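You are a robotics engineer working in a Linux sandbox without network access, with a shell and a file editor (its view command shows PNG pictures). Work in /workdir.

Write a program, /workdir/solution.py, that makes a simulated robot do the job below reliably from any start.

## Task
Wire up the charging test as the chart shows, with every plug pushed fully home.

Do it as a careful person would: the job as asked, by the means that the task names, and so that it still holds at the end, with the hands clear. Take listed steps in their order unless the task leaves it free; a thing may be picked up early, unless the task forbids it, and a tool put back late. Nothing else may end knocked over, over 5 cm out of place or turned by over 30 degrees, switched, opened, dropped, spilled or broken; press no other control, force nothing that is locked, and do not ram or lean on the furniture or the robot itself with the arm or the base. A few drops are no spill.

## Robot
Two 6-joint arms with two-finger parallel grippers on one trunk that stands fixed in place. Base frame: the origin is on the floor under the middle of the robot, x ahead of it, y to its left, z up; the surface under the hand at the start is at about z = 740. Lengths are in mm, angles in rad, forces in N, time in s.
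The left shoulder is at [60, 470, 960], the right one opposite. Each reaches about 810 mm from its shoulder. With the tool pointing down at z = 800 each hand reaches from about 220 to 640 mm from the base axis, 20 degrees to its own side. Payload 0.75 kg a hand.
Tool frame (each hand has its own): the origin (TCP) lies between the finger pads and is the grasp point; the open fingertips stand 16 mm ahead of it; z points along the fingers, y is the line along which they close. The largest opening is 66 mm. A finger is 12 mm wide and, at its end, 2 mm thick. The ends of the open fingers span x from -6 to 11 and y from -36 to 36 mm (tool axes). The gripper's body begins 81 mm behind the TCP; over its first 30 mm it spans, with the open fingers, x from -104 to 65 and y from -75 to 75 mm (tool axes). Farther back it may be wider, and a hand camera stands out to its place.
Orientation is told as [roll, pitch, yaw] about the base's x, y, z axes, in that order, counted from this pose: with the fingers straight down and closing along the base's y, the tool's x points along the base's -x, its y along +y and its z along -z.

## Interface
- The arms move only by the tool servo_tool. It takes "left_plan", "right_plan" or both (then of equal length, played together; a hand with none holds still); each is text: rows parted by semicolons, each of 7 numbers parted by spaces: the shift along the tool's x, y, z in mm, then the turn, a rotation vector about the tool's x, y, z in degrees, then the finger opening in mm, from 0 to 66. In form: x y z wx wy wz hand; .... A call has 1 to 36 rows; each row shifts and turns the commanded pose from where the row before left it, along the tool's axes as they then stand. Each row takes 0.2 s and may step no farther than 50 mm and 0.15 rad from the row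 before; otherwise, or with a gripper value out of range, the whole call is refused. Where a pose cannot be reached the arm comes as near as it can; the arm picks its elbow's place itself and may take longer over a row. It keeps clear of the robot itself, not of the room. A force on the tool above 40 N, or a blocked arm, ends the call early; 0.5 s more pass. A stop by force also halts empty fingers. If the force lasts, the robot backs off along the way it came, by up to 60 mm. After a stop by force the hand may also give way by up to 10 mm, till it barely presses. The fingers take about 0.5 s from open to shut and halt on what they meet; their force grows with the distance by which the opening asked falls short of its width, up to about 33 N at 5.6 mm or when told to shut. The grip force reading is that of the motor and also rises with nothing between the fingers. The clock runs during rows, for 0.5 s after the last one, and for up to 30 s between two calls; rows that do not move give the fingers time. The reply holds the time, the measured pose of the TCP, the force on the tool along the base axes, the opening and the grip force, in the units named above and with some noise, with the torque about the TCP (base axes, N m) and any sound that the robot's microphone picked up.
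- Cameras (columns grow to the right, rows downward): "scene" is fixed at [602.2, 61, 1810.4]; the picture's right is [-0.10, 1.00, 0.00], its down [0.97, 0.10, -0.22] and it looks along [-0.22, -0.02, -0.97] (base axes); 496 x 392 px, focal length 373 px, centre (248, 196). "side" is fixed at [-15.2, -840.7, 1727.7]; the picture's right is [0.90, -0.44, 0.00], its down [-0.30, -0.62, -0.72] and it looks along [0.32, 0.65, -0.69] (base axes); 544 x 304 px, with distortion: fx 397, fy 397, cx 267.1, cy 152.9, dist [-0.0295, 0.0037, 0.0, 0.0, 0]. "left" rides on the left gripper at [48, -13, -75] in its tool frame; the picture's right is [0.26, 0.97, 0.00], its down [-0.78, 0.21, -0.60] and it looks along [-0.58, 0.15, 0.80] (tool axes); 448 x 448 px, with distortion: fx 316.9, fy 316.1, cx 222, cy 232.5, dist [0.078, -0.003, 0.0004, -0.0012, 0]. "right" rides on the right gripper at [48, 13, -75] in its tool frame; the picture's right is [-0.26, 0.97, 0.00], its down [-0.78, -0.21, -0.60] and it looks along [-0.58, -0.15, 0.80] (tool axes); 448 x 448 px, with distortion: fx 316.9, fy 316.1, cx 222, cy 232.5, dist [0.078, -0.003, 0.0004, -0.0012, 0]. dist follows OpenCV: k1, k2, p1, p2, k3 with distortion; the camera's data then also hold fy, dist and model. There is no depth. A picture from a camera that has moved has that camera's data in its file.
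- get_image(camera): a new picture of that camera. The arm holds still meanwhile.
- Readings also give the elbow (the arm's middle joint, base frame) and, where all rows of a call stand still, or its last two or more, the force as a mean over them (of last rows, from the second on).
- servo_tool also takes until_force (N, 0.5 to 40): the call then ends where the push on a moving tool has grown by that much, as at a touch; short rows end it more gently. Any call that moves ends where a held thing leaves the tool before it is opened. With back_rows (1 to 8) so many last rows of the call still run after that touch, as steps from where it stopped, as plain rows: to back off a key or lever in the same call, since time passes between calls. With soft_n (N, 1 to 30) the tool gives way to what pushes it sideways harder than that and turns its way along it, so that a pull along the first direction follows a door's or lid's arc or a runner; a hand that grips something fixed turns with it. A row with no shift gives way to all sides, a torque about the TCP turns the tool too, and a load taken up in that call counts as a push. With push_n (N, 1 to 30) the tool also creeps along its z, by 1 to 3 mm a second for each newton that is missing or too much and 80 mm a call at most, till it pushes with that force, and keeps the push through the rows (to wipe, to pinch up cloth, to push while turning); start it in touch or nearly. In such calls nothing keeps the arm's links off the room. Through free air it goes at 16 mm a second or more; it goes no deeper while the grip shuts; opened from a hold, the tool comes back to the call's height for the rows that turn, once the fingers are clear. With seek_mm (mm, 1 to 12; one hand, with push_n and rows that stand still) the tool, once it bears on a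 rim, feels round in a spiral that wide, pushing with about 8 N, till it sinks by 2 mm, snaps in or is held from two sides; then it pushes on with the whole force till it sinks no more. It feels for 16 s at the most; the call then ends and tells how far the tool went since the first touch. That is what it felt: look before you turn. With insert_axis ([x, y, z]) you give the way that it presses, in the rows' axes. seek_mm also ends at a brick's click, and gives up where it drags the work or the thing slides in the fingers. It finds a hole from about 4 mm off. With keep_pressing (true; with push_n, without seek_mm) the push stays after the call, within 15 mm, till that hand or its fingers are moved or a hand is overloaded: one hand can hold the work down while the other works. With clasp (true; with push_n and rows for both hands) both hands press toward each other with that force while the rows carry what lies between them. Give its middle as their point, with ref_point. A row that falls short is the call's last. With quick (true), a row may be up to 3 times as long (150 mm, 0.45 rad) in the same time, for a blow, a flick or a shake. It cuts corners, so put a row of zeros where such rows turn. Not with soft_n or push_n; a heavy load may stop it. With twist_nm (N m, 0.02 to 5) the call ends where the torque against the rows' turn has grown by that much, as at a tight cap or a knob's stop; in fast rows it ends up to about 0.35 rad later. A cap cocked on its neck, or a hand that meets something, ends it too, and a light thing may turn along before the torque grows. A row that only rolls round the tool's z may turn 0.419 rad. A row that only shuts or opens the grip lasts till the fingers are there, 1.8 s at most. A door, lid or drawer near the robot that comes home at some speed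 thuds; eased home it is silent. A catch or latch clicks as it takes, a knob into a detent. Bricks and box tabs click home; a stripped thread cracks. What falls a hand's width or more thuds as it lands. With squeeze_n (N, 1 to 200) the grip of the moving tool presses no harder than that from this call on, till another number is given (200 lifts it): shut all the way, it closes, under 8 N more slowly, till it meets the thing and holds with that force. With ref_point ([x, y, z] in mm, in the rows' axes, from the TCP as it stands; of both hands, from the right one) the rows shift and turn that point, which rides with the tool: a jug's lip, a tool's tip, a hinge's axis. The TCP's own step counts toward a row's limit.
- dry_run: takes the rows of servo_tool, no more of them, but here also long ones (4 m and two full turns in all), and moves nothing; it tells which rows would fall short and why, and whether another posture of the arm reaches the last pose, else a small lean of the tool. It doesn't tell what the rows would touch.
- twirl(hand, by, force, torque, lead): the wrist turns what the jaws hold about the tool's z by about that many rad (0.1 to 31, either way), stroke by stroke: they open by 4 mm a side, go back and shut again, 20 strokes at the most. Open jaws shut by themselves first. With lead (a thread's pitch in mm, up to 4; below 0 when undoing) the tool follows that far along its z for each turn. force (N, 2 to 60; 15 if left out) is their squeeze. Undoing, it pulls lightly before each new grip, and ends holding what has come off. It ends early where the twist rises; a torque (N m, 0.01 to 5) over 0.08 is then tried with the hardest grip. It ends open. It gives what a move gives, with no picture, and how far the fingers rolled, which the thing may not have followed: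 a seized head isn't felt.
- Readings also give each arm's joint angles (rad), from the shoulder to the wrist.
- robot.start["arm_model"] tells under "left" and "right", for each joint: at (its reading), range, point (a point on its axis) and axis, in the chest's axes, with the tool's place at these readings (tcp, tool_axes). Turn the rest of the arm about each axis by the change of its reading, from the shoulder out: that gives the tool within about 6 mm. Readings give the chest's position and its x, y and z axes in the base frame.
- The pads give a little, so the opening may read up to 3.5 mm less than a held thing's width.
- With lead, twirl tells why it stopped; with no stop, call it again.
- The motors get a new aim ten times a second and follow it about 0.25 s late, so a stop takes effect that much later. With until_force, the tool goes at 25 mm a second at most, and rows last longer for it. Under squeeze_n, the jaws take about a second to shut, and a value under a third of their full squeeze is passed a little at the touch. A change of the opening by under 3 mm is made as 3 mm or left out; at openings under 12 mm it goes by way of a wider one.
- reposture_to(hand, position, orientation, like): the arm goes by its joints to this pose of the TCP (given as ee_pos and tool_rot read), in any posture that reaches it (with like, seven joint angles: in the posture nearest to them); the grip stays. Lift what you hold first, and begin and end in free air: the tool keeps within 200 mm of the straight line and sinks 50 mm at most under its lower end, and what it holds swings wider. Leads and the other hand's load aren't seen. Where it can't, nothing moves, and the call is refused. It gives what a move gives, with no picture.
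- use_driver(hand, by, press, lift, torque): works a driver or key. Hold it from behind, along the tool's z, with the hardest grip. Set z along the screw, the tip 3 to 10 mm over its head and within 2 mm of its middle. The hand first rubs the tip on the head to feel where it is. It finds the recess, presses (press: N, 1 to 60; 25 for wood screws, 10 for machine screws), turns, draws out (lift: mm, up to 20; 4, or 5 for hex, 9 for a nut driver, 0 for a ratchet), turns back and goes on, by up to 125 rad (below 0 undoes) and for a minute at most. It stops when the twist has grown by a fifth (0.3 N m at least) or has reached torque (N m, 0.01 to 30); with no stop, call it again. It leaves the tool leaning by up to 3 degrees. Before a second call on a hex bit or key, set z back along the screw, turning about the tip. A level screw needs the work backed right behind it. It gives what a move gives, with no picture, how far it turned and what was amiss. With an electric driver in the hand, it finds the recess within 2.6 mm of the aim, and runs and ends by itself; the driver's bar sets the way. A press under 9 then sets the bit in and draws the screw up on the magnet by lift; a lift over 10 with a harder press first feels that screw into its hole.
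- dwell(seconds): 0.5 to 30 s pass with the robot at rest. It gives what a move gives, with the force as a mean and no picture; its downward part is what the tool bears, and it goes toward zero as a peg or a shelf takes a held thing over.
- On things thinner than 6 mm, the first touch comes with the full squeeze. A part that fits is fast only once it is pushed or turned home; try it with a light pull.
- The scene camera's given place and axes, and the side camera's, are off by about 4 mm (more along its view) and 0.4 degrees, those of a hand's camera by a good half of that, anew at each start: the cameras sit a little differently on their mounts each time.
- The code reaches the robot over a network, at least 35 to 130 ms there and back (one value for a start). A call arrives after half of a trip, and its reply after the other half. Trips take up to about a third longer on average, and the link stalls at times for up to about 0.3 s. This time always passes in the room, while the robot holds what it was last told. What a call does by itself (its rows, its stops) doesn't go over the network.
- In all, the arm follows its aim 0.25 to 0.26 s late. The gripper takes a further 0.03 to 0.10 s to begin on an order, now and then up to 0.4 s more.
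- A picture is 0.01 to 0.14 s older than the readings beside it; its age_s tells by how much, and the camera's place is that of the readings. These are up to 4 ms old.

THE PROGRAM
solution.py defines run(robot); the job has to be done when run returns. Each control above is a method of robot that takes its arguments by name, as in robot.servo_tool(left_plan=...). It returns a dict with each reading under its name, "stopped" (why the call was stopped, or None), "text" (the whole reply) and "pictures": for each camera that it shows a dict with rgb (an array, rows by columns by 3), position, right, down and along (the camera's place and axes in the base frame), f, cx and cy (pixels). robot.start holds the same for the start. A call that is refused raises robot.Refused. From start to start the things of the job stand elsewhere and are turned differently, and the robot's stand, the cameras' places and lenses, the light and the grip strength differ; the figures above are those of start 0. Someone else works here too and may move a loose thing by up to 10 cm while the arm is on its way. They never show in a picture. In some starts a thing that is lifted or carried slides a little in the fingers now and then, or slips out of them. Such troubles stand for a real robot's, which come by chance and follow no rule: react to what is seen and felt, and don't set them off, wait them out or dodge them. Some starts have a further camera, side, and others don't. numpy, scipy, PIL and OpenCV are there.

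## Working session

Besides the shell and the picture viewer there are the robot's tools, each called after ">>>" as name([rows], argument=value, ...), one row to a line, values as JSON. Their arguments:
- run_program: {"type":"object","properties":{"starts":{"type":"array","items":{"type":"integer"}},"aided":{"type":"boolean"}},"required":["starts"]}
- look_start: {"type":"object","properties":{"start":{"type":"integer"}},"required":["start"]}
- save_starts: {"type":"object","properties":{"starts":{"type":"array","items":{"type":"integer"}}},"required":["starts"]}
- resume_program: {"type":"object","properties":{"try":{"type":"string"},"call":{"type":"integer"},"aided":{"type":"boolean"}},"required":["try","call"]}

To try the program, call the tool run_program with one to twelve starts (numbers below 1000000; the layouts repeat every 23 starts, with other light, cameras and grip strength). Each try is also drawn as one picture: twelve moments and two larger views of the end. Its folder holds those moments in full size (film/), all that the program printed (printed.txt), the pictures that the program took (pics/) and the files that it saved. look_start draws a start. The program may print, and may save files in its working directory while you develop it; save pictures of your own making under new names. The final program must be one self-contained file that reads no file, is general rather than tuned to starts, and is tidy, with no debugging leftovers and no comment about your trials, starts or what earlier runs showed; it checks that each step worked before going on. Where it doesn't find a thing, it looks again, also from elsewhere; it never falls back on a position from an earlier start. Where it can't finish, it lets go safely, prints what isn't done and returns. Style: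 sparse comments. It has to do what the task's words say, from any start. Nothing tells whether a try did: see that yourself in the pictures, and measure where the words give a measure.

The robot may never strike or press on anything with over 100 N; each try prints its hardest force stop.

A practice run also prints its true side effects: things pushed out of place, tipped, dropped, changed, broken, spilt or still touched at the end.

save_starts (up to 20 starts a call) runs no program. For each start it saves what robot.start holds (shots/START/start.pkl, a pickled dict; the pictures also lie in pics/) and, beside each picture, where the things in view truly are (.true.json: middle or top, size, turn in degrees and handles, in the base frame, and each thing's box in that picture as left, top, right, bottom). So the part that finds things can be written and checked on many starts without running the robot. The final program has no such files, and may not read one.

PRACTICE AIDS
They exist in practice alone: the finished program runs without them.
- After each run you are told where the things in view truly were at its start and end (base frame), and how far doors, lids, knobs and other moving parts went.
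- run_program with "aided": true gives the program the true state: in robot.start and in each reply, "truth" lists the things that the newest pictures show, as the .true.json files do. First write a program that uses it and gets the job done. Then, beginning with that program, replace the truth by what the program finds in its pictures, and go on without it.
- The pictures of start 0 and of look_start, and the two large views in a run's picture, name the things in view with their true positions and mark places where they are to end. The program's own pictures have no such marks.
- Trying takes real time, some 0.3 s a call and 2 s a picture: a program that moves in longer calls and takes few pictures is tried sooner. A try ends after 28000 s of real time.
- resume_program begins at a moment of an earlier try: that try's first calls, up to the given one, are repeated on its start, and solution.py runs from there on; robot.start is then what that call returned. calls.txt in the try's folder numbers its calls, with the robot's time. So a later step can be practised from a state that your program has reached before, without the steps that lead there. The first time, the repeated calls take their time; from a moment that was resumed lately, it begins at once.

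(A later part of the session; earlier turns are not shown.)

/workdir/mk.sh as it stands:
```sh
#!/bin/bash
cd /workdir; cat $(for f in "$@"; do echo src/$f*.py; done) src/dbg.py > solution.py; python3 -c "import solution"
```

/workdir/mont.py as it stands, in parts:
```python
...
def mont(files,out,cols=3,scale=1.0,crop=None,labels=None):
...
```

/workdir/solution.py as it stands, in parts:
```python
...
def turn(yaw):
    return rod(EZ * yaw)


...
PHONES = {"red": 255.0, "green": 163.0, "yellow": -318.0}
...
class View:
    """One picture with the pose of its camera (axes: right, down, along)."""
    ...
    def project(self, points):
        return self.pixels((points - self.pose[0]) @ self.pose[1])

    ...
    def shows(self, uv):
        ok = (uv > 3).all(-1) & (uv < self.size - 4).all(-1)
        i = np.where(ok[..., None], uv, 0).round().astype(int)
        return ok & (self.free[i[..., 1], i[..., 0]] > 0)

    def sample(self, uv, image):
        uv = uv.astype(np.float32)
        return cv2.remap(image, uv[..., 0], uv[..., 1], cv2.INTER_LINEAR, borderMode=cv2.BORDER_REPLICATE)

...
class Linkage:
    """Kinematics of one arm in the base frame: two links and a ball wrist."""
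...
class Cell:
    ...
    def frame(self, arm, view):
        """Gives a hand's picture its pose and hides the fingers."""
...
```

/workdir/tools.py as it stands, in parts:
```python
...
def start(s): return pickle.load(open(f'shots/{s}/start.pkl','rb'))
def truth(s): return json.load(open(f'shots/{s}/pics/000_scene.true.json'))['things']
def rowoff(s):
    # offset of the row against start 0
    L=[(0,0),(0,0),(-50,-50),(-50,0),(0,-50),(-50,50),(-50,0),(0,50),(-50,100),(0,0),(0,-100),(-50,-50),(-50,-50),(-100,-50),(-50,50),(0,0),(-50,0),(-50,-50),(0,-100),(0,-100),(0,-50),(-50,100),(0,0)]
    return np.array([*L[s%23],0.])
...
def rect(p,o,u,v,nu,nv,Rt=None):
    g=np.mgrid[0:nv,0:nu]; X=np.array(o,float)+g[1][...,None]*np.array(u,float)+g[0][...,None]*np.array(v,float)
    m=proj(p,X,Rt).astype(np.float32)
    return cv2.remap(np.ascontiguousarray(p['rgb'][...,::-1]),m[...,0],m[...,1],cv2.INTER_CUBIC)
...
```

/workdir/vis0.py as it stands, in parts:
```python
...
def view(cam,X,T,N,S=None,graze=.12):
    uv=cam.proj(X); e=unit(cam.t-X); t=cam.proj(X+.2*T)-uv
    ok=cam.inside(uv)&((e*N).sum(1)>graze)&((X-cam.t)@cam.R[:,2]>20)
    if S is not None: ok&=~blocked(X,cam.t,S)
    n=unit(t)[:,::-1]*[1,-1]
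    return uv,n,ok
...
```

```bash
cd /workdir && cat src/x4.py rep.py tools.py mont.py
```

```text
def true_row(robot):
    ph=[t for t in robot.start['truth'] if 'phone' in t['name']][0]['centre']
    return np.array([round((ph[0]-11)/50)*50+11-74,[ph[1]-k for k in (163,255,-318) if abs((ph[1]-k+25)%50-25)<2][0],740,0])
def travel(arm,pose,then=()):
    high=lambda p:(np.r_[p[0][:2],max(p[0][2],130)],p[1])
    opts=[(arm.ease([pose,*then],q),q) for q in arm.postures(high(pose))]
    way=[high(arm.pose()),high(pose)];end=arm.line(way)[-1]
    if arm.ease(way)>0.08 and any(e>0.1 and norm(q-end)<.1 for e,q in opts): arm.move(*way,pose,rest=1)
    else:
        e,q=max(opts,key=lambda o:o[0]);log('swing',e,q)
        arm.move(way[0]);arm.swing(q);arm.move(pose,rest=1)
def park(arm): travel(arm,(np.array([-220,380*arm.side,200.]),lean(-5)))
def boot(robot):
    cell=Cell(robot);B=cell.belief;B.x[:4]=true_row(robot);B.doubt[:4,:4]=np.diag([.5,.5,.5,.001])**2
    B.doubt[10,10]=100;B.x[10]=-13
    for h,arm in cell.arms.items():
        arm.mount,share=find_mount(View(robot.start['pictures'][h]),arm.mount,arm.width);log(h,arm.mount[0],share)
    for h,arm in cell.arms.items():
        for p,t,y in (([-200,100,180],10,0),([-130,150,90],35,-.3),([-100,230,70],40,.2)):
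            travel(arm,(np.array(p)*[1,arm.side,1.],lean(t,y*arm.side)))
            v=cell.frame(arm,cell.picture(h));B.absorb(v,arm);log(np.degrees(B.x[B.OFFSET[h]]))
        park(arm)
    return cell
def true_plugs(cell,reply):
    out=[]
    for t in reply['truth']:
        if 'plug' in t['name']:
            k=t['name'].split()[0];R=turn(math.radians(t['yaw']+90));out.append((k,(np.array(t['centre'])-cell.belief.x[:3]-R[:,0]*PLUGS[k][2]/2,R),t['tilt'],t['foot_top_z']))
    return out
def show(d): return d*[1,1,1,57.3,57.3,57.3]
def inhand(cell,arm,k,held,doubt,name):
    v=cell.frame(arm,cell.picture(arm.name));B=cell.belief
    T=arm.pose();pl=chain(T,held)
    pl2,_,share=fit_plug(v,k,pl,np.diag(doubt**2),(6,4,3,2,2))
    log(name,'share %.2f'%share,show(gap(pl2,pl)),'w',arm.width);held=chain(inverse(T),pl2);pts=plug_outline(v,k,pl2)[0]
    snap(v,name,[pts[v.shows(v.project(pts))]])
    v.cover(plug_corners(k,pl2),3);B.absorb(v,arm)
    return held
def job(cell,h,k,pl,name):
    arm=cell.arms[h];B=cell.belief;half=PLUGS[k][0];log('=====',h,k,name,pl[0],math.degrees(heading(pl[1])))
    G=(np.array([-2,0,-0.2])-lean(40)@PINCH,lean(40));pl=(np.r_[pl[0][:2],half[2]],pl[1]);T=chain(pl,G)
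    Q=lambda d:chain(shifted(B.socket(name),-EX*(d+half[0]+PLUGS[k][2])),G)
    arm.opening=2*half[1]+14
    travel(arm,shifted(T,EZ*28),[T,shifted(Q(30),EZ*25),Q(0)])
    v=cell.frame(arm,cell.picture(h));B.absorb(v,arm)
    p2,_,share=fit_plug(v,k,pl,np.diag(spread([4,4,.6],[1,.4,10])**2),(5,4,3,2,2),search=25);log('table',share,show(gap(p2,pl)))
    snap(v,'above',[plug_outline(v,k,p2)[0]]);pl=(p2[0],turn(heading(p2[1])));T=chain(pl,G)
    arm.settle(shifted(T,EZ*8),within=1.2);arm.move(T,step=3);log('miss',arm.settle(T,tries=2,within=1),show(gap(arm.pose(),T)),arm.force)
    v=cell.frame(arm,cell.picture(h));p2,_,share=fit_plug(v,k,pl,np.diag(spread([1,1,.7],[1,.4,2])**2),(4,3,2,2));log('at',share,show(gap(p2,pl)))
    snap(v,'at',[plug_outline(v,k,p2)[0]])
    held=chain(inverse(arm.pose()),p2)
    arm.grip(0,3);log('w',arm.width,arm.force)
    held=(held[0]*[1,0,1],rod(EY*unrod(held[1]@lean(40))[1])@lean(40).T)
    held=inhand(cell,arm,k,held,spread([.7,.7,.7],[2,.5,2]),'shut')
    G=inverse(held)
    arm.move(shifted(T,EZ*50),shifted(Q(30),EZ*25),Q(25),rest=1)
    held=inhand(cell,arm,k,held,spread([.5,.5,.5],[1,2,1]),'pre');G=inverse(held)
    arm.settle(Q(4),within=1)
    held=inhand(cell,arm,k,held,spread([.2,.2,.2],[.5,.5,.5]),'pre');G=inverse(held)
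    tip=held[0]+held[1][:,0]*(half[0]+PLUGS[k][2]);log('held',held[0],tip)
    def err(): T=arm.pose();return np.r_[T[0]+T[1]@tip-B.socket(name)[0],np.degrees(gap(T,Q(0))[3:])]
    nose=PLUGS[k][2];reach=half[0]+nose
    def look(name):
        nonlocal held,G,tip
        held=inhand(cell,arm,k,held,spread([.2,.2,.2],[.5,1.5,.5]),name);G=inverse(held);tip=held[0]+held[1][:,0]*reach;log('   seen',err(),tip)
    log('settle',arm.settle(Q(2),tip,within=.6,tries=6,axes=(.3,1,1)),err())
    arm.move(Q(-1),step=1,learn=False);log('touch',err(),arm.force)
    arm.move(Q(-err()[0]-.3),push=EX*3,ramp=2);log('push3',err(),arm.force);look('touch');x0=err()[0]
    for R in (.6,1,1.4,1.8,2.2,2.6,3,3.5):
        if err()[0]>3: break
        d=-err()[0]-.3
        arm.move(*[shifted(Q(d),np.array([0,R*math.cos(a),R*math.sin(a)])) for a in np.arange(10)*math.pi/4],Q(d),push=EX*4);log('dither',R,err(),arm.force)
    look('dither')
    if err()[0]>2.5:
        for F in range(6,34,3):
            c=cell.clicks;T=arm.pose()
            r=arm.move(shifted(T,EX*1),push=EX*F,ramp=2);log(F,err(),arm.force,arm.width)
            if r['stopped'] or 'heard' in r['text']: break
        look('in');arm.move(arm.pose(),ramp=4);log('relaxed',err(),arm.force);look('relaxed')
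    else:
        arm.move(Q(10),ramp=2);arm.move(shifted(T,EZ*40),shifted(T,EZ*3))
    arm.grip(2*half[1]+10,2);arm.move(shifted(arm.pose(),np.array([-10,0,30])),rest=1);v=cell.frame(arm,cell.picture(h));B.absorb(v,arm)
    pl=shifted(B.socket(name),-EX*half[0]);p2,_,share=fit_plug(v,k,pl,np.diag(spread([4,.5,.5],[1,1,1])**2),(5,4,3,2,2),search=15);log('after',share,show(gap(p2,pl)));snap(v,'after',[plug_outline(v,k,p2)[0]])
    park(arm)
def run(robot):
    cell=boot(robot)
    for h,idx,name in (('left',1,'RED phone'),('left',0,'HUB 2'),('right',8,'SUPPLY OUT'),('right',9,'HUB IN'),('right',7,'YELLOW phone'),('right',6,'METER OUT')):
        r=cell.call('get_image',camera='scene');P=true_plugs(cell,r);log(*[(p[0],p[1][0].round(),round(math.degrees(heading(p[1][1]))),*p[2:]) for p in P],sep='\n')
        cv2.imwrite('s_%04d_scene.jpg'%len(REC),r['pictures']['scene']['rgb'][...,::-1])
        job(cell,h,P[idx][0],P[idx][1],name)
from tools import *
import solution as S
np.set_printoptions(linewidth=220, suppress=True, precision=2)
S.log=lambda *a,**k:print(*a,**k)
class Rep:
    def __init__(s,run):
        s.L=log(run);s.start=s.L[0];s.cell=S.Cell(s);s.B=s.cell.belief
        for h,arm in s.cell.arms.items(): arm.mount=S.find_mount(S.View(s.start['pictures'][h]),arm.mount,arm.width)[0]
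    def at(s,i):
        r=s.L[i];s.B.x=r['x'].copy()
        if r.get('doubt') is not None: s.B.doubt=r['doubt'].copy()
        j=i
        while 'left_ee_pos' not in s.L[j]: j-=1
        for h,a in s.cell.arms.items():
            a.read(s.L[j])
            if 'mount' in r: a.mount=r['mount'][h]
        if r['pictures']:
            h=list(r['pictures'])[0];v=S.View(r['pictures'][h])
            if h in S.HANDS: return s.cell.arms[h],s.cell.frame(s.cell.arms[h],v)
            v.pose=s.B.camera(v,None,s.B.x);return None,v
def draw(v,pts=(),scale=2,crop=None):
    im=cv2.resize(v.rgb[...,::-1],None,fx=scale,fy=scale,interpolation=cv2.INTER_CUBIC)
    for k,P in enumerate(pts):
        if len(P):
            for u in v.project(np.array(P)): cv2.circle(im,tuple(int(x) for x in ((u+.5)*scale-.5)*16),14,[(255,0,255),(0,255,0),(255,255,0),(0,0,255)][k%4],-1,cv2.LINE_AA,4)
    if crop:
        c=v.project(np.array(pts[0])).mean(0)*scale;im=cv2.getRectSubPix(im,(crop,crop),tuple(map(float,c)))
    return np.ascontiguousarray(im[::-1,::-1])
def sheet(ims,cols,out='v/m.jpg'):
    ims=list(ims)+[ims[0]*0]*(-len(ims)%cols)
    cv2.imwrite(out,np.vstack([np.hstack(ims[i:i+cols]) for i in range(0,len(ims),cols)]))
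import pickle,json,glob,os,numpy as np,cv2
from scipy.spatial.transform import Rotation as Rot
from mont import mont
def start(s): return pickle.load(open(f'shots/{s}/start.pkl','rb'))
def truth(s): return json.load(open(f'shots/{s}/pics/000_scene.true.json'))['things']
def rowoff(s):
    # offset of the row against start 0
    L=[(0,0),(0,0),(-50,-50),(-50,0),(0,-50),(-50,50),(-50,0),(0,50),(-50,100),(0,0),(0,-100),(-50,-50),(-50,-50),(-100,-50),(-50,50),(0,0),(-50,0),(-50,-50),(0,-100),(0,-100),(0,-50),(-50,100),(0,0)]
    return np.array([*L[s%23],0.])
def camRt(p):
    R=np.array([p['right'],p['down'],p['along']],float); u,_,v=np.linalg.svd(R); return u@v,np.array(p['position'],float)
def proj(p,X,Rt=None):
    R,t=Rt or camRt(p); Y=(np.asarray(X,float)-t)@R.T
    x=Y[...,0]/Y[...,2];y=Y[...,1]/Y[...,2]
    d=p.get('dist',np.zeros(5)); r2=x*x+y*y; k=1+d[0]*r2+d[1]*r2*r2
    xd=x*k+2*d[2]*x*y+d[3]*(r2+2*x*x); yd=y*k+d[2]*(r2+2*y*y)+2*d[3]*x*y
    return np.stack([p['f']*xd+p['cx'],p.get('fy',p['f'])*yd+p['cy']],-1)
def rect(p,o,u,v,nu,nv,Rt=None):
    g=np.mgrid[0:nv,0:nu]; X=np.array(o,float)+g[1][...,None]*np.array(u,float)+g[0][...,None]*np.array(v,float)
    m=proj(p,X,Rt).astype(np.float32)
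    return cv2.remap(np.ascontiguousarray(p['rgb'][...,::-1]),m[...,0],m[...,1],cv2.INTER_CUBIC)
def log(run): 
    d=sorted(glob.glob(f'runs/{run}*'))[0]
    return pickle.load(open(d+'/log.pkl','rb'))
import sys,cv2,numpy as np
def mont(files,out,cols=3,scale=1.0,crop=None,labels=None):
    ims=[]
    for i,f in enumerate(files):
        im=cv2.imread(f) if isinstance(f,str) else f.copy()
        if im is None: im=np.zeros((100,100,3),np.uint8)
        if crop: im=im[crop[1]:crop[3],crop[0]:crop[2]]
        im=cv2.resize(im,None,fx=scale,fy=scale,interpolation=cv2.INTER_CUBIC if scale>1 else cv2.INTER_AREA)
        lab=labels[i] if labels else (f[-28:] if isinstance(f,str) else str(i))
        cv2.putText(im,lab,(3,12),0,0.42,(0,0,0),3);cv2.putText(im,lab,(3,12),0,0.42,(0,255,255),1)
        ims.append(im)
    h=max(i.shape[0] for i in ims);w=max(i.shape[1] for i in ims)
    rows=(len(ims)+cols-1)//cols
    M=np.zeros((rows*h,cols*w,3),np.uint8)
    for k,im in enumerate(ims):
        r,c=divmod(k,cols);M[r*h:r*h+im.shape[0],c*w:c*w+im.shape[1]]=im
    cv2.imwrite(out,M)
if __name__=='__main__':
    out=sys.argv[1];cols=int(sys.argv[2]);sc=float(sys.argv[3])
    mont(sys.argv[4:],out,cols,sc)
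```

View /workdir/start0/pics/000_scene.png

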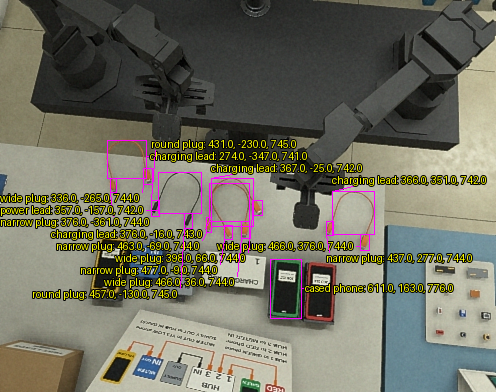

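```bash
cd /workdir && python3 - <<'E'
from tools import *
ims=[]
for s in range(23):
    st=start(s);p=st['pictures']['scene'];o=np.array([537,0,740.])+rowoff(s)
    ims.append(rect(p,o+[200,520,3],(0,-2.2,0),(-2.2,0,0),int(1040/2.2),int(560/2.2)))
mont(ims[:12],'v/a.jpg',3,1.0,labels=[str(i) for i in range(12)])
mont(ims[12:],'v/b.jpg',3,1.0,labels=[str(i) for i in range(12,23)])
print(json.dumps(truth(0))[:3000])
E
```

```text
[{"name": "charging lead", "centre": [366.0, 351.0, 742.0], "corners": [[324.0, 326.0, 742.0], [415.0, 283.0, 744.0], [442.0, 384.0, 744.0], [347.0, 395.0, 742.0]], "top_z": 744.0, "box": [332, 191, 374, 234]}, {"name": "wide plug", "centre": [466.0, 376.0, 744.0], "size": [17.0, 9.0, 39.0], "yaw": -106.0, "tilt": 90, "foot_top_z": [740.0, 749.0], "box": [360, 234, 369, 250]}, {"name": "narrow plug", "centre": [437.0, 277.0, 744.0], "size": [13.0, 8.0, 34.0], "yaw": -106.0, "tilt": 90, "foot_top_z": [740.0, 748.0], "box": [326, 221, 333, 235]}, {"name": "charging lead", "centre": [367.0, -25.0, 742.0], "corners": [[315.0, -19.0, 742.0], [373.0, -69.0, 742.0], [459.0, -23.0, 744.0], [377.0, 52.0, 744.0]], "top_z": 744.0, "box": [211, 178, 253, 226]}, {"name": "wide plug", "centre": [398.0, 66.0, 744.0], "size": [17.0, 9.0, 39.0], "yaw": -56.0, "tilt": 90, "foot_top_z": [740.0, 749.0], "box": [252, 200, 262, 215]}, {"name": "narrow plug", "centre": [477.0, -9.0, 744.0], "size": [13.0, 8.0, 34.0], "yaw": -54.0, "tilt": 90, "foot_top_z": [740.0, 748.0], "box": [224, 225, 232, 239]}, {"name": "charging lead", "centre": [376.0, -16.0, 743.0], "corners": [[350.0, 24.0, 742.0], [342.0, -52.0, 745.0], [441.0, -70.0, 744.0], [441.0, 37.0, 744.0]], "top_z": 746.0, "box": [209, 183, 249, 221]}, {"name": "wide plug", "centre": [466.0, 36.0, 744.0], "size":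 [17.0, 9.0, 39.0], "yaw": -92.0, "tilt": 90, "foot_top_z": [740.0, 749.0], "box": [241, 221, 249, 238]}, {"name": "narrow plug", "centre": [463.0, -69.0, 744.0], "size": [13.0, 8.0, 34.0], "yaw": -88.0, "tilt": 90, "foot_top_z": [740.0, 748.0], "box": [206, 217, 211, 232]}, {"name": "charging lead", "centre": [274.0, -347.0, 741.0], "corners": [[231.0, -325.0, 738.0], [257.0, -393.0, 741.0], [355.0, -370.0, 744.0], [313.0, -274.0, 744.0]], "top_z": 744.0, "box": [107, 140, 146, 178]}, {"name": "wide plug", "centre": [336.0, -265.0, 744.0], "size": [17.0, 9.0, 39.0], "yaw": -68.0, "tilt": 90, "foot_top_z": [740.0, 749.0], "box": [143, 168, 152, 184]}, {"name": "narrow plug", "centre": [376.0, -361.0, 744.0], "size": [13.0, 8.0, 34.0], "yaw": -68.0, "tilt": 90, "foot_top_z": [740.0, 748.0], "box": [110, 178, 116, 192]}, {"name": "power lead", "centre": [357.0, -157.0, 742.0], "corners": [[315.0, -182.0, 742.0], [406.0, -224.0, 745.0], [433.0, -123.0, 745.0], [338.0, -113.0, 742.0]], "top_z": 745.0, "box": [158, 172, 201, 213]}, {"name": "round plug", "centre": [457.0, -130.0, 745.0], "size": [11.0, 11.0, 40.0], "yaw": -105.0, "tilt": 90, "foot_top_z": [740.0, 751.0], "box": [184, 213, 192, 228]}, {"name": "round plug", "centre": [431.0, -230.0, 745.0], "size": [11.0, 11.0, 40.0], "yaw": -105.0, "tilt": 90, "foot_top_z": [740.0, 751.0], "box": [151, 200, 159, 216]}, {"name": "cased phone", "centre": [611.0, 163.0, 776.0], "size": [72.0, 148.0, 14.0], "yaw": -90.0, "tilt": 0, "foot_top_z": [769.0, 783.0], "box": [270, 259, 301, 318]}]
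```

View /workdir/v/a.jpg

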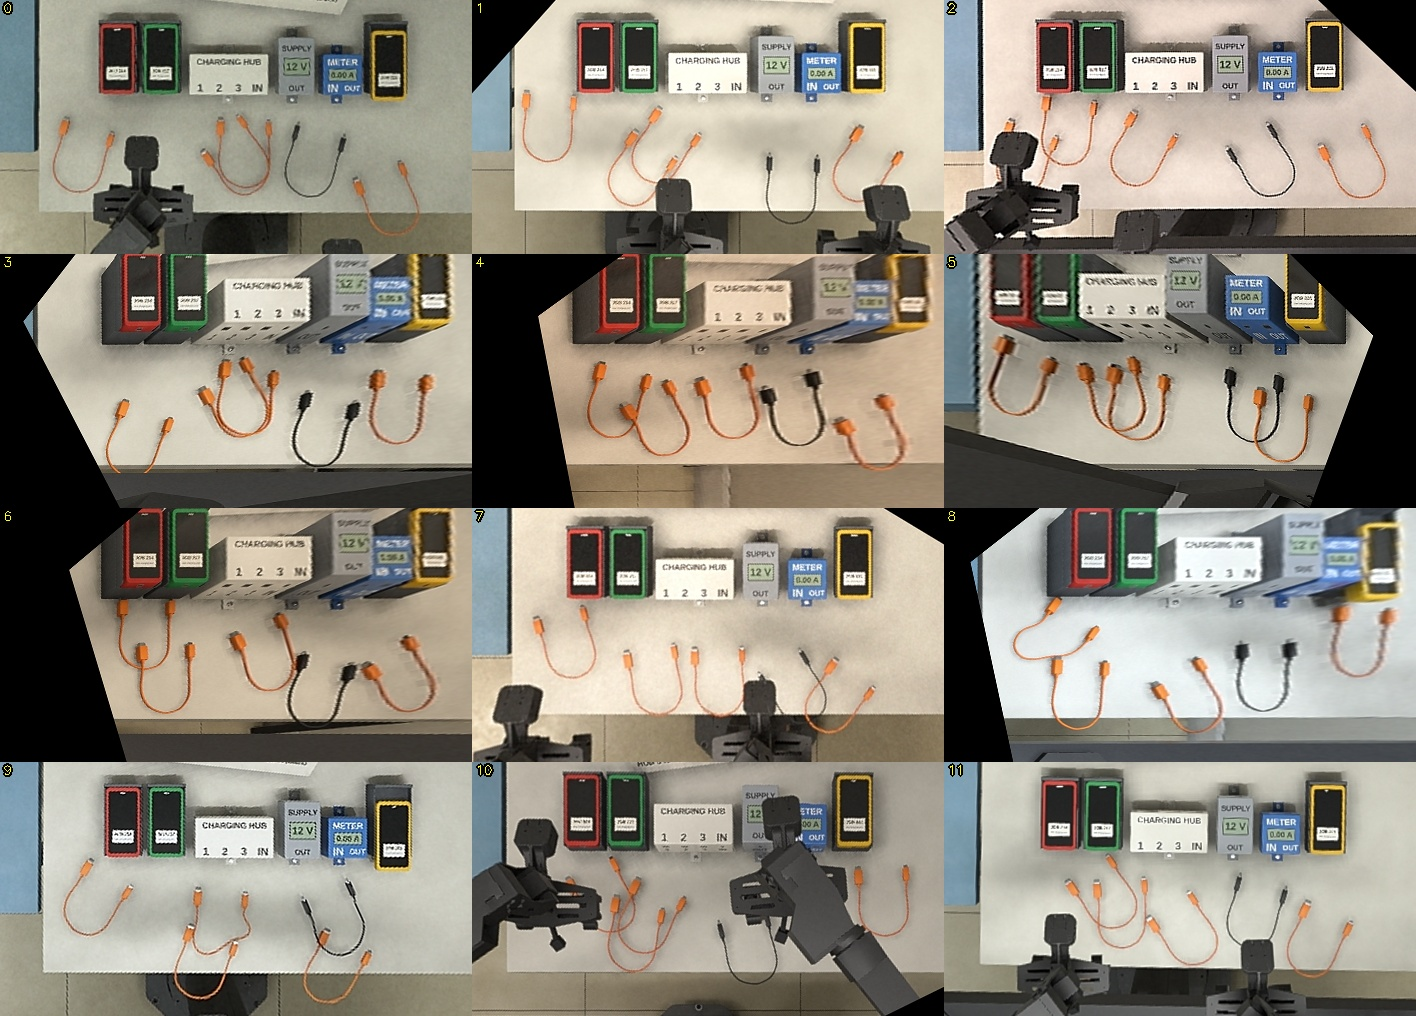

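View /workdir/v/b.jpg

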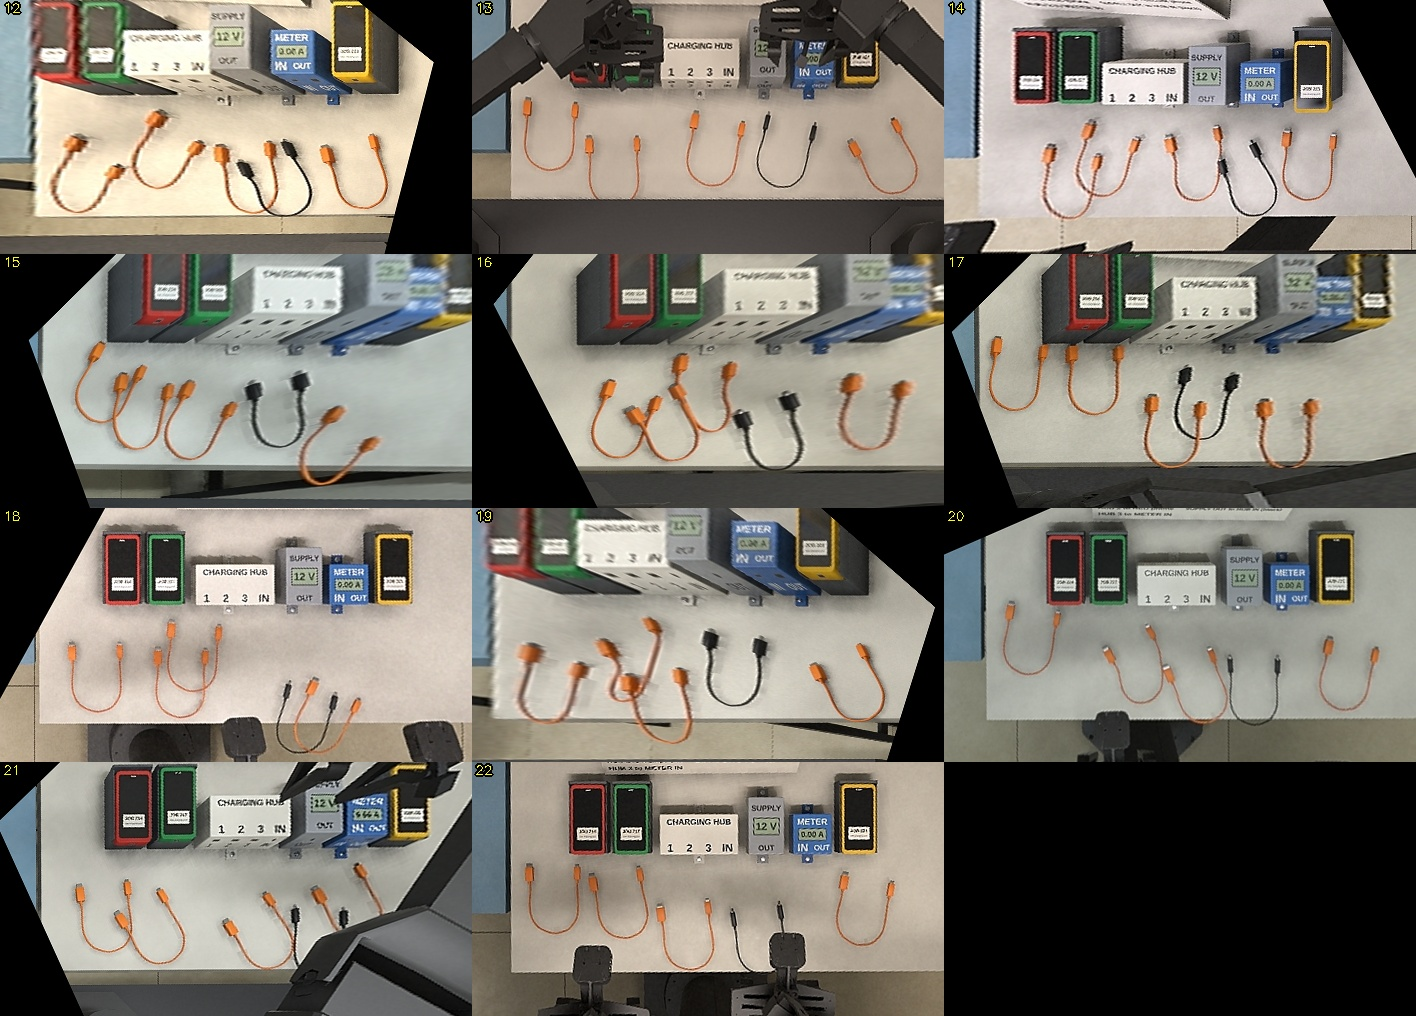

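```bash
cd /workdir && ./mk.sh a_ b_ c_ x4 && python3 - <<'E'
from tools import *
import solution as S
np.set_printoptions(linewidth=220, suppress=True, precision=2)
st=start(0);L=S.Linkage(st['arm_model']['left'],np.array(st['chest position']))
print(L.links,L.limits,L.shoulder)
for s in range(40):
    t=[x for x in truth(s) if 'plug' in x['name']];print(s,min(x['foot_top_z'][0] for x in t),start(s)['chest position'],list(start(s)['pictures']),end=' | ')
ims=[]
for s in range(23):
    st=start(s);o=np.array([537,0,740.])+rowoff(s)
    p=st['pictures']['scene']
    ims.append(rect(p,o+[520,330,3],(0,-2,0),(-2,0,0),330,190))
mont(ims,'v/a.jpg',5,0.95,labels=[str(i) for i in range(23)])
E
```

```text
[[  0.     0.     0.  ]
 [ 59.54   0.   300.05]
 [  0.     0.   299.99]
 [  0.     0.     0.  ]
 [  0.     0.   199.75]
 [  0.     0.     0.  ]] [[-3.05  3.05]
 [-1.82  1.22]
 [ 0.03  3.11]
 [-3.05  3.05]
 [-1.83  2.2 ]
 [-3.05  3.05]] [ 59.9 469.9 960. ]
0 740.0 [-0.1, -0.1, 960.0] ['scene', 'right', 'left', 'side'] | 1 740.0 [-0.1, -0.2, 960.0] ['scene', 'right', 'left', 'side'] | 2 740.0 [0.1, -0.1, 960.1] ['scene', 'right', 'left', 'side'] | 3 740.0 [0.1, 0.1, 960.0] ['scene', 'right', 'left', 'side'] | 4 740.0 [-0.1, 0.1, 960.1] ['scene', 'right', 'left', 'side'] | 5 740.0 [0.2, 0.1, 959.9] ['scene', 'right', 'left', 'side'] | 6 740.0 [0.0, 0.1, 959.9] ['scene', 'right', 'left', 'side'] | 7 740.0 [-0.1, -0.0, 960.0] ['scene', 'right', 'left', 'side'] | 8 740.0 [0.1, -0.0, 960.1] ['scene', 'right', 'left', 'side'] | 9 740.0 [0.0, 0.0, 960.0] ['scene', 'right', 'left', 'side'] | 10 740.0 [0.0, -0.0, 960.0] ['scene', 'right', 'left', 'side'] | 11 740.0 [-0.0, 0.1, 959.9] ['scene', 'right', 'left', 'side'] | 12 740.0 [0.2, 0.0, 959.9] ['scene', 'right', 'left', 'side'] | 13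 740.0 [-0.0, 0.1, 959.9] ['scene', 'right', 'left', 'side'] | 14 740.0 [0.0, -0.1, 960.0] ['scene', 'right', 'left', 'side'] | 15 740.0 [0.0, 0.0, 960.0] ['scene', 'right', 'left', 'side'] | 16 740.0 [-0.0, -0.1, 960.1] ['scene', 'right', 'left', 'side'] | 17 740.0 [-0.1, -0.1, 960.0] ['scene', 'right', 'left', 'side'] | 18 740.0 [0.0, -0.0, 959.9] ['scene', 'right', 'left', 'side'] | 19 740.0 [-0.0, 0.2, 960.0] ['scene', 'right', 'left', 'side'] | 20 740.0 [-0.1, -0.0, 960.2] ['scene', 'right', 'left', 'side'] | 21 740.0 [-0.2, -0.1, 960.1] ['scene', 'right', 'left', 'side'] | 22 740.0 [-0.1, -0.0, 959.6] ['scene', 'right', 'left', 'side'] | 23 740.0 [0.1, -0.1, 960.2] ['scene', 'right', 'left', 'side'] | 24 740.0 [0.2, -0.2, 960.2] ['scene', 'right', 'left', 'side'] | 25 740.0 [0.1, -0.1, 960.0] ['scene', 'right', 'left', 'side'] | 26 740.0 [-0.0, 0.0, 960.0] ['scene', 'right', 'left', 'side'] | 27 740.0 [-0.2, 0.1, 959.9] ['scene', 'right', 'left', 'side'] | 28 740.0 [0.1, -0.2, 960.0] ['scene', 'right', 'left', 'side'] | 29 740.0 [-0.1, -0.1, 960.0] ['scene', 'right', 'left', 'side'] | 30 740.0 [-0.0, -0.1, 959.8] ['scene', 'right', 'left', 'side'] | 31 740.0 [-0.0, -0.1, 960.0] ['scene', 'right', 'left', 'side'] | 32 740.0 [0.1, -0.2, 959.9] ['scene', 'right', 'left', 'side'] | 33 740.0 [-0.1, -0.0, 960.1] ['scene', 'right', 'left', 'side'] | 34 740.0 [-0.2, -0.1, 960.0] ['scene', 'right', 'left', 'side'] | 35 740.0 [0.1, 0.2, 960.1] ['scene', 'right', 'left', 'side'] | 36 740.0 [0.1, 0.2, 960.1] ['scene', 'right', 'left', 'side'] | 37 740.0 [-0.1, -0.0, 960.1] ['scene', 'right', 'left', 'side'] | 38 740.0 [-0.1, -0.1, 960.2] ['scene', 'right', 'left', 'side'] | 39 740.0 [0.1, -0.0, 960.2] ['scene', 'right', 'left', 'side'] | 
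```

View /workdir/v/a.jpg

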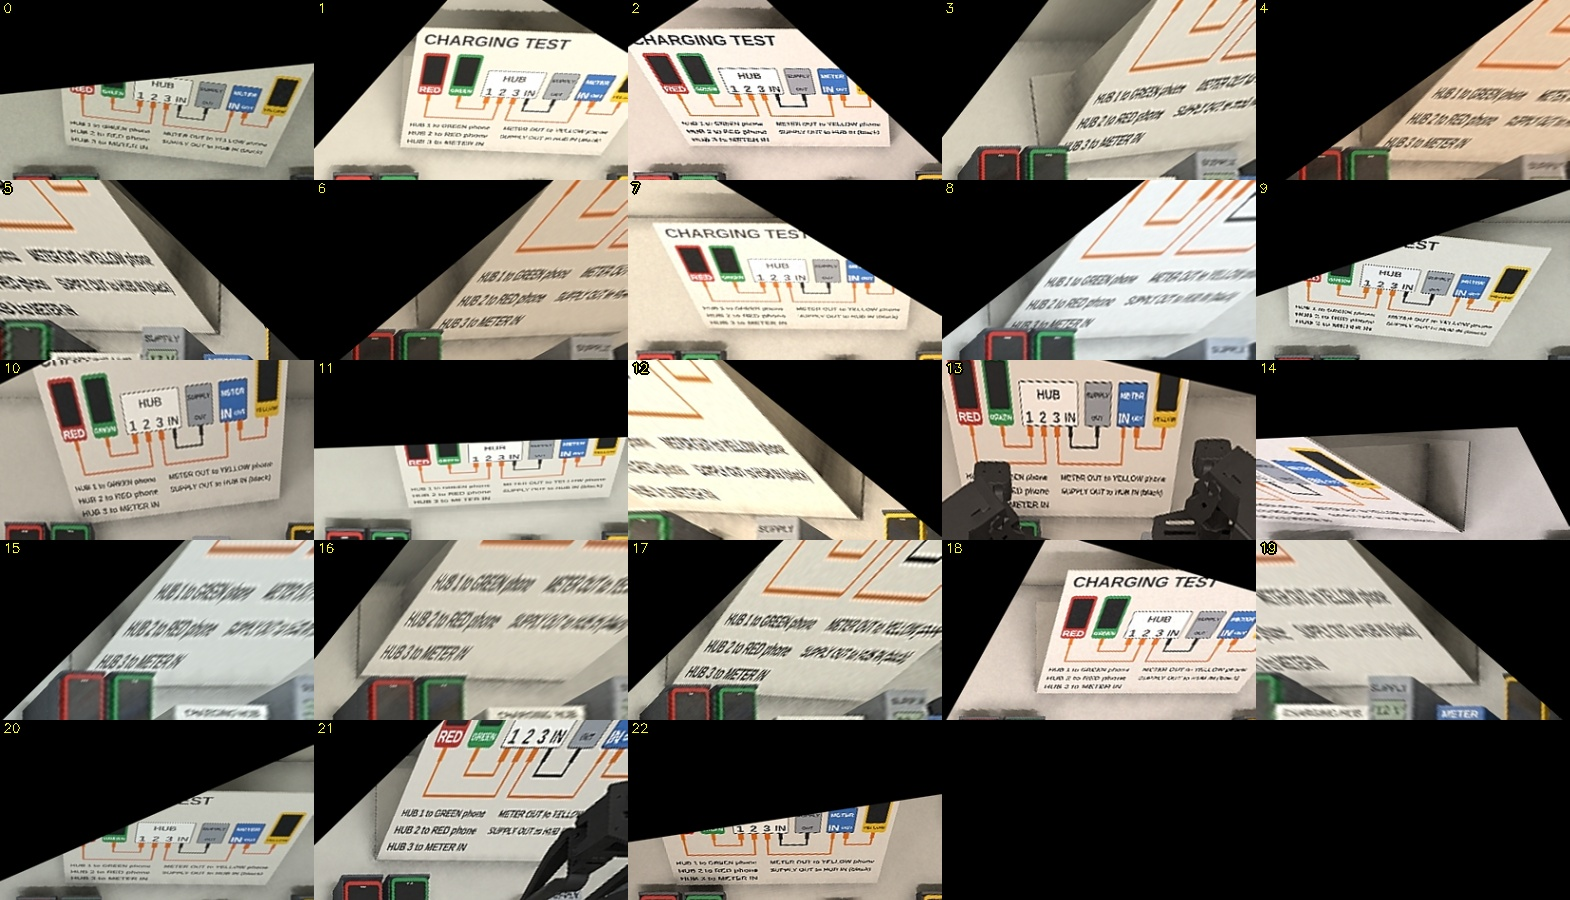

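```bash
cd /workdir && cat > src/d_find.py <<'E'


# ---------------------------------------------------------------- finding things

def find_row(view, floor):
    """How well the coloured devices match a picture, and the bench's place (x, y, z, yaw) in the base frame."""
    cell, (red, green, blue) = 4.0, np.moveaxis(view.soft, 2, 0)
    red, blue = (c / np.median(c / (green + 1)) for c in (red, blue))
    tints = {"red": red - 2 * green + np.minimum(blue, green), "green": green - np.maximum(red, blue),
             "yellow": np.minimum(red, green) - blue - np.abs(red - green), "blue": blue - 0.5 * (red + green)}
    level = np.maximum(np.maximum(red, green), blue) + 25
    xs, ys = np.arange(0, 1100, cell), np.arange(-1000, 1000, cell)
    uv = view.project(np.stack([*np.meshgrid(xs, ys, indexing="ij"), np.full((len(xs), len(ys)), floor + 45)], -1))
    maps = {k: np.clip(view.sample(uv, (t / level).astype(np.float32)) / 0.15 - 0.3, 0, 1) * view.shows(uv)
            for k, t in tints.items()}
    tops = [(k, 74, y, 74, 36) for k, y in PHONES.items()] + [("blue", 42, -218, 42, 42)]
    best = (-np.inf, None)
    for yaw in np.radians(np.arange(-30, 31, 2.0)):
        local = np.stack(np.meshgrid(np.arange(-90, 91), np.arange(-110, 111), indexing="ij"), -1) * cell
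        local, total = local @ turn(yaw)[:2, :2], 0
        for colour, x, y, a, b in tops:
            out = (np.abs(local - [x, y]) - [a, b]).max(-1)
            rim, around = (out < 0) & (out > -9), (out > 5) & (out < 18)
            kernel = (rim / rim.sum() - around / around.sum()).astype(np.float32)
            total = total + cv2.filter2D(maps[colour], -1, kernel, borderType=cv2.BORDER_CONSTANT) / len(tops)
        i, j = np.unravel_index(total.argmax(), total.shape)
        if total[i, j] > best[0]:
            best = float(total[i, j]), np.array([xs[i], ys[j], floor, yaw])
    return best
E
./mk.sh a_ b_ c_ d_ x4 && python3 - <<'E'
from tools import *
import solution as S,time
np.set_printoptions(linewidth=220, suppress=True, precision=2)
for s in range(40):
    st=start(s);o=np.array([537,0,740.])+rowoff(s);out=[]
    for c in ('scene','side','left','right'):
        t=time.time();sc,r=S.find_row(S.View(st['pictures'][c]),740);out.append('%s %.2f %5.0f %5.0f %4.0f'%(c,sc,*(r[:2]-o[:2]),np.degrees(r[3])))
    print(s,' | '.join(out),'%.1f'%(time.time()-t))
E
```

```text
0 scene 0.87    -5     0    0 | side 0.64   -13     4   -2 | left 0.47    -5    12    0 | right 0.32   -49    20    0 0.8
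1 scene 0.92    -1    -4    0 | side 0.80     3    -8    0 | left 0.40    11     8    0 | right 0.37   -21    12    0 0.8
2 scene 0.90     5     2    0 | side 0.61     1   -14    0 | left 0.43     9     2    4 | right 0.30    25   -18   -4 0.8
3 scene 0.57    -3     4    0 | side 0.77    -3     8    0 | left 0.42     9     4   -2 | right 0.33     9     0    0 0.8
4 scene 0.54    -1     6    0 | side 0.79    -1     6    0 | left 0.38    27    10    4 | right 0.40    -5   -26    0 0.8
5 scene 0.42     5    -2    0 | side 0.67     5    -2    0 | left 0.46    -7     6    4 | right 0.24    17   -18    6 0.8
6 scene 0.58    -3     4    0 | side 0.78     1     4    0 | left 0.48   -15     0    0 | right 0.36    21   -12    0 0.8
7 scene 0.94     7     2    0 | side 0.68     3    -2    0 | left 0.33    15     6   -4 | right 0.34    39    -6   -4 0.9
8 scene 0.49     1     0    0 | side 0.56   -15    -4   -2 | left 0.40   -15    12   -2 | right 0.29   -67    16    0 0.9
9 scene 0.78    -1    -4    0 | side 0.67    -1     4    0 | left 0.32    31   -12    0 | right 0.31    27    -4    0 0.9
10 scene 0.84     3     8    0 | side 0.63     3    -8    0 | left 0.41   -29    16    0 | right 0.37   -29     4   -2 0.8
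11 scene 0.93     9     6    0 | side 0.65    -7     2    0 | left 0.47   -15     2    0 | right 0.36    13   -18    0 0.9
12 scene 0.55   -11     2    0 | side 0.78    -3     2    0 | left 0.42    13    -2    0 | right 0.32   -51    10    0 0.9
13 scene 0.39    -1    -2    0 | side 0.68    -5    -6    0 | left 0.41   -13   -22    0 | right 0.35     7    14    0 0.8
14 scene 0.70   -11     2    0 | side 0.63   -19     6   -2 | left 0.41    13     2    0 | right 0.27    25    -6   -6 0.8
15 scene 0.39     3    -8    0 | side 0.82    -1     0    0 | left 0.48    -1    -4    0 | right 0.30   -61    12    4 0.9
16 scene 0.40    -3    -4    0 | side 0.69    -7    -8    0 | left 0.45   -11    -8    0 | right 0.27    -3   -16   -6 0.8
17 scene 0.54    -3    14    0 | side 0.78     1    -2    0 | left 0.38   -23   -10    0 | right 0.37   -11     2    0 0.9
18 scene 0.90    -9     0    0 | side 0.76    -5    -4    0 | left 0.34    11   -12   -2 | right 0.33     7   -20    0 0.9
19 scene 0.26    11    28    0 | side 0.74     7    12    0 | left 0.40   -33   -24   -2 | right 0.41    11    -4    0 0.8
20 scene 0.92    -1    -2    0 | side 0.63    -9    -6    0 | left 0.28    11    -2    0 | right 0.41    23     2    0 0.9
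21 scene 0.69     5    -4    0 | side 0.69     5     0    0 | left 0.41   -35     0    0 | right 0.36    21    -8   -2 0.9
22 scene 0.92     3     4    0 | side 0.64    -1    -4    0 | left 0.37     7   -12    0 | right 0.32   -17    12    0 0.9
23 scene 0.70    -1    -4    0 | side 0.61    -1    -8    0 | left 0.48   -13    12    0 | right 0.35   -41    16    0 0.9
24 scene 0.95   -17     0    0 | side 0.64    -5    -8    0 | left 0.44    11     8    0 | right 0.33   -37    12    2 0.9
25 scene 0.91    -3    -2    0 | side 0.56    -3     2    0 | left 0.45    13     2    4 | right 0.38    25   -10   -4 0.9
26 scene 0.60    -3   -12    0 | side 0.83     9     0    0 | left 0.43    13     4    0 | right 0.34     9    -4    0 0.8
27 scene 0.94    -1     6    0 | side 0.55    -5     2    0 | left 0.30    23    14    2 | right 0.33    15   -30   -2 0.9
28 scene 0.45    -3   -30    0 | side 0.70     1     2    0 | left 0.42     5     2    4 | right 0.28    21   -10    2 0.9
29 scene 0.65    -7    12    0 | side 0.59    -7   -12    0 | left 0.45    -3   -12    4 | right 0.29   509   -80    4 0.9
30 scene 0.83    11    -2    0 | side 0.67    -5    -2    0 | left 0.26    -5     2   -4 | right 0.33    27    -2   -2 0.9
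31 scene 0.44     1    -8    0 | side 0.56     1     4    0 | left 0.40    -7    12   -4 | right 0.21   -19    12    0 0.9
32 scene 0.70     7     4    0 | side 0.41    -9     8    0 | left 0.26    35    -8    0 | right 0.31    19    -4    0 0.9
33 scene 0.90    -1     8    0 | side 0.78     3    -8    0 | left 0.46   -29    16    0 | right 0.41    15     4   -6 0.9
34 scene 0.61    -3    10    0 | side 0.67    -3    -6    0 | left 0.46   -15    -2    0 | right 0.36    13   -22    0 0.9
35 scene 0.94     1     2    0 | side 0.42   -11    -6    0 | left 0.38    13    -6    0 | right 0.39   -43    14    0 0.9
36 scene 0.62    -9    14    0 | side 0.46    -1     2    0 | left 0.46   -13   -22    0 | right 0.33     7    10    0 0.9
37 scene 0.48    -3    -2    0 | side 0.70    -7     2   -2 | left 0.44     9     2    0 | right 0.33     9    -6   -4 0.9
38 scene 0.43     3    -8    0 | side 0.76    -1     0    0 | left 0.45     7     0    0 | right 0.31   -61    16    4 0.9
39 scene 0.91     1     0    0 | side 0.67   -11    -4    0 | left 0.45   -23   -12    0 | right 0.23   477    92   -8 0.8
```

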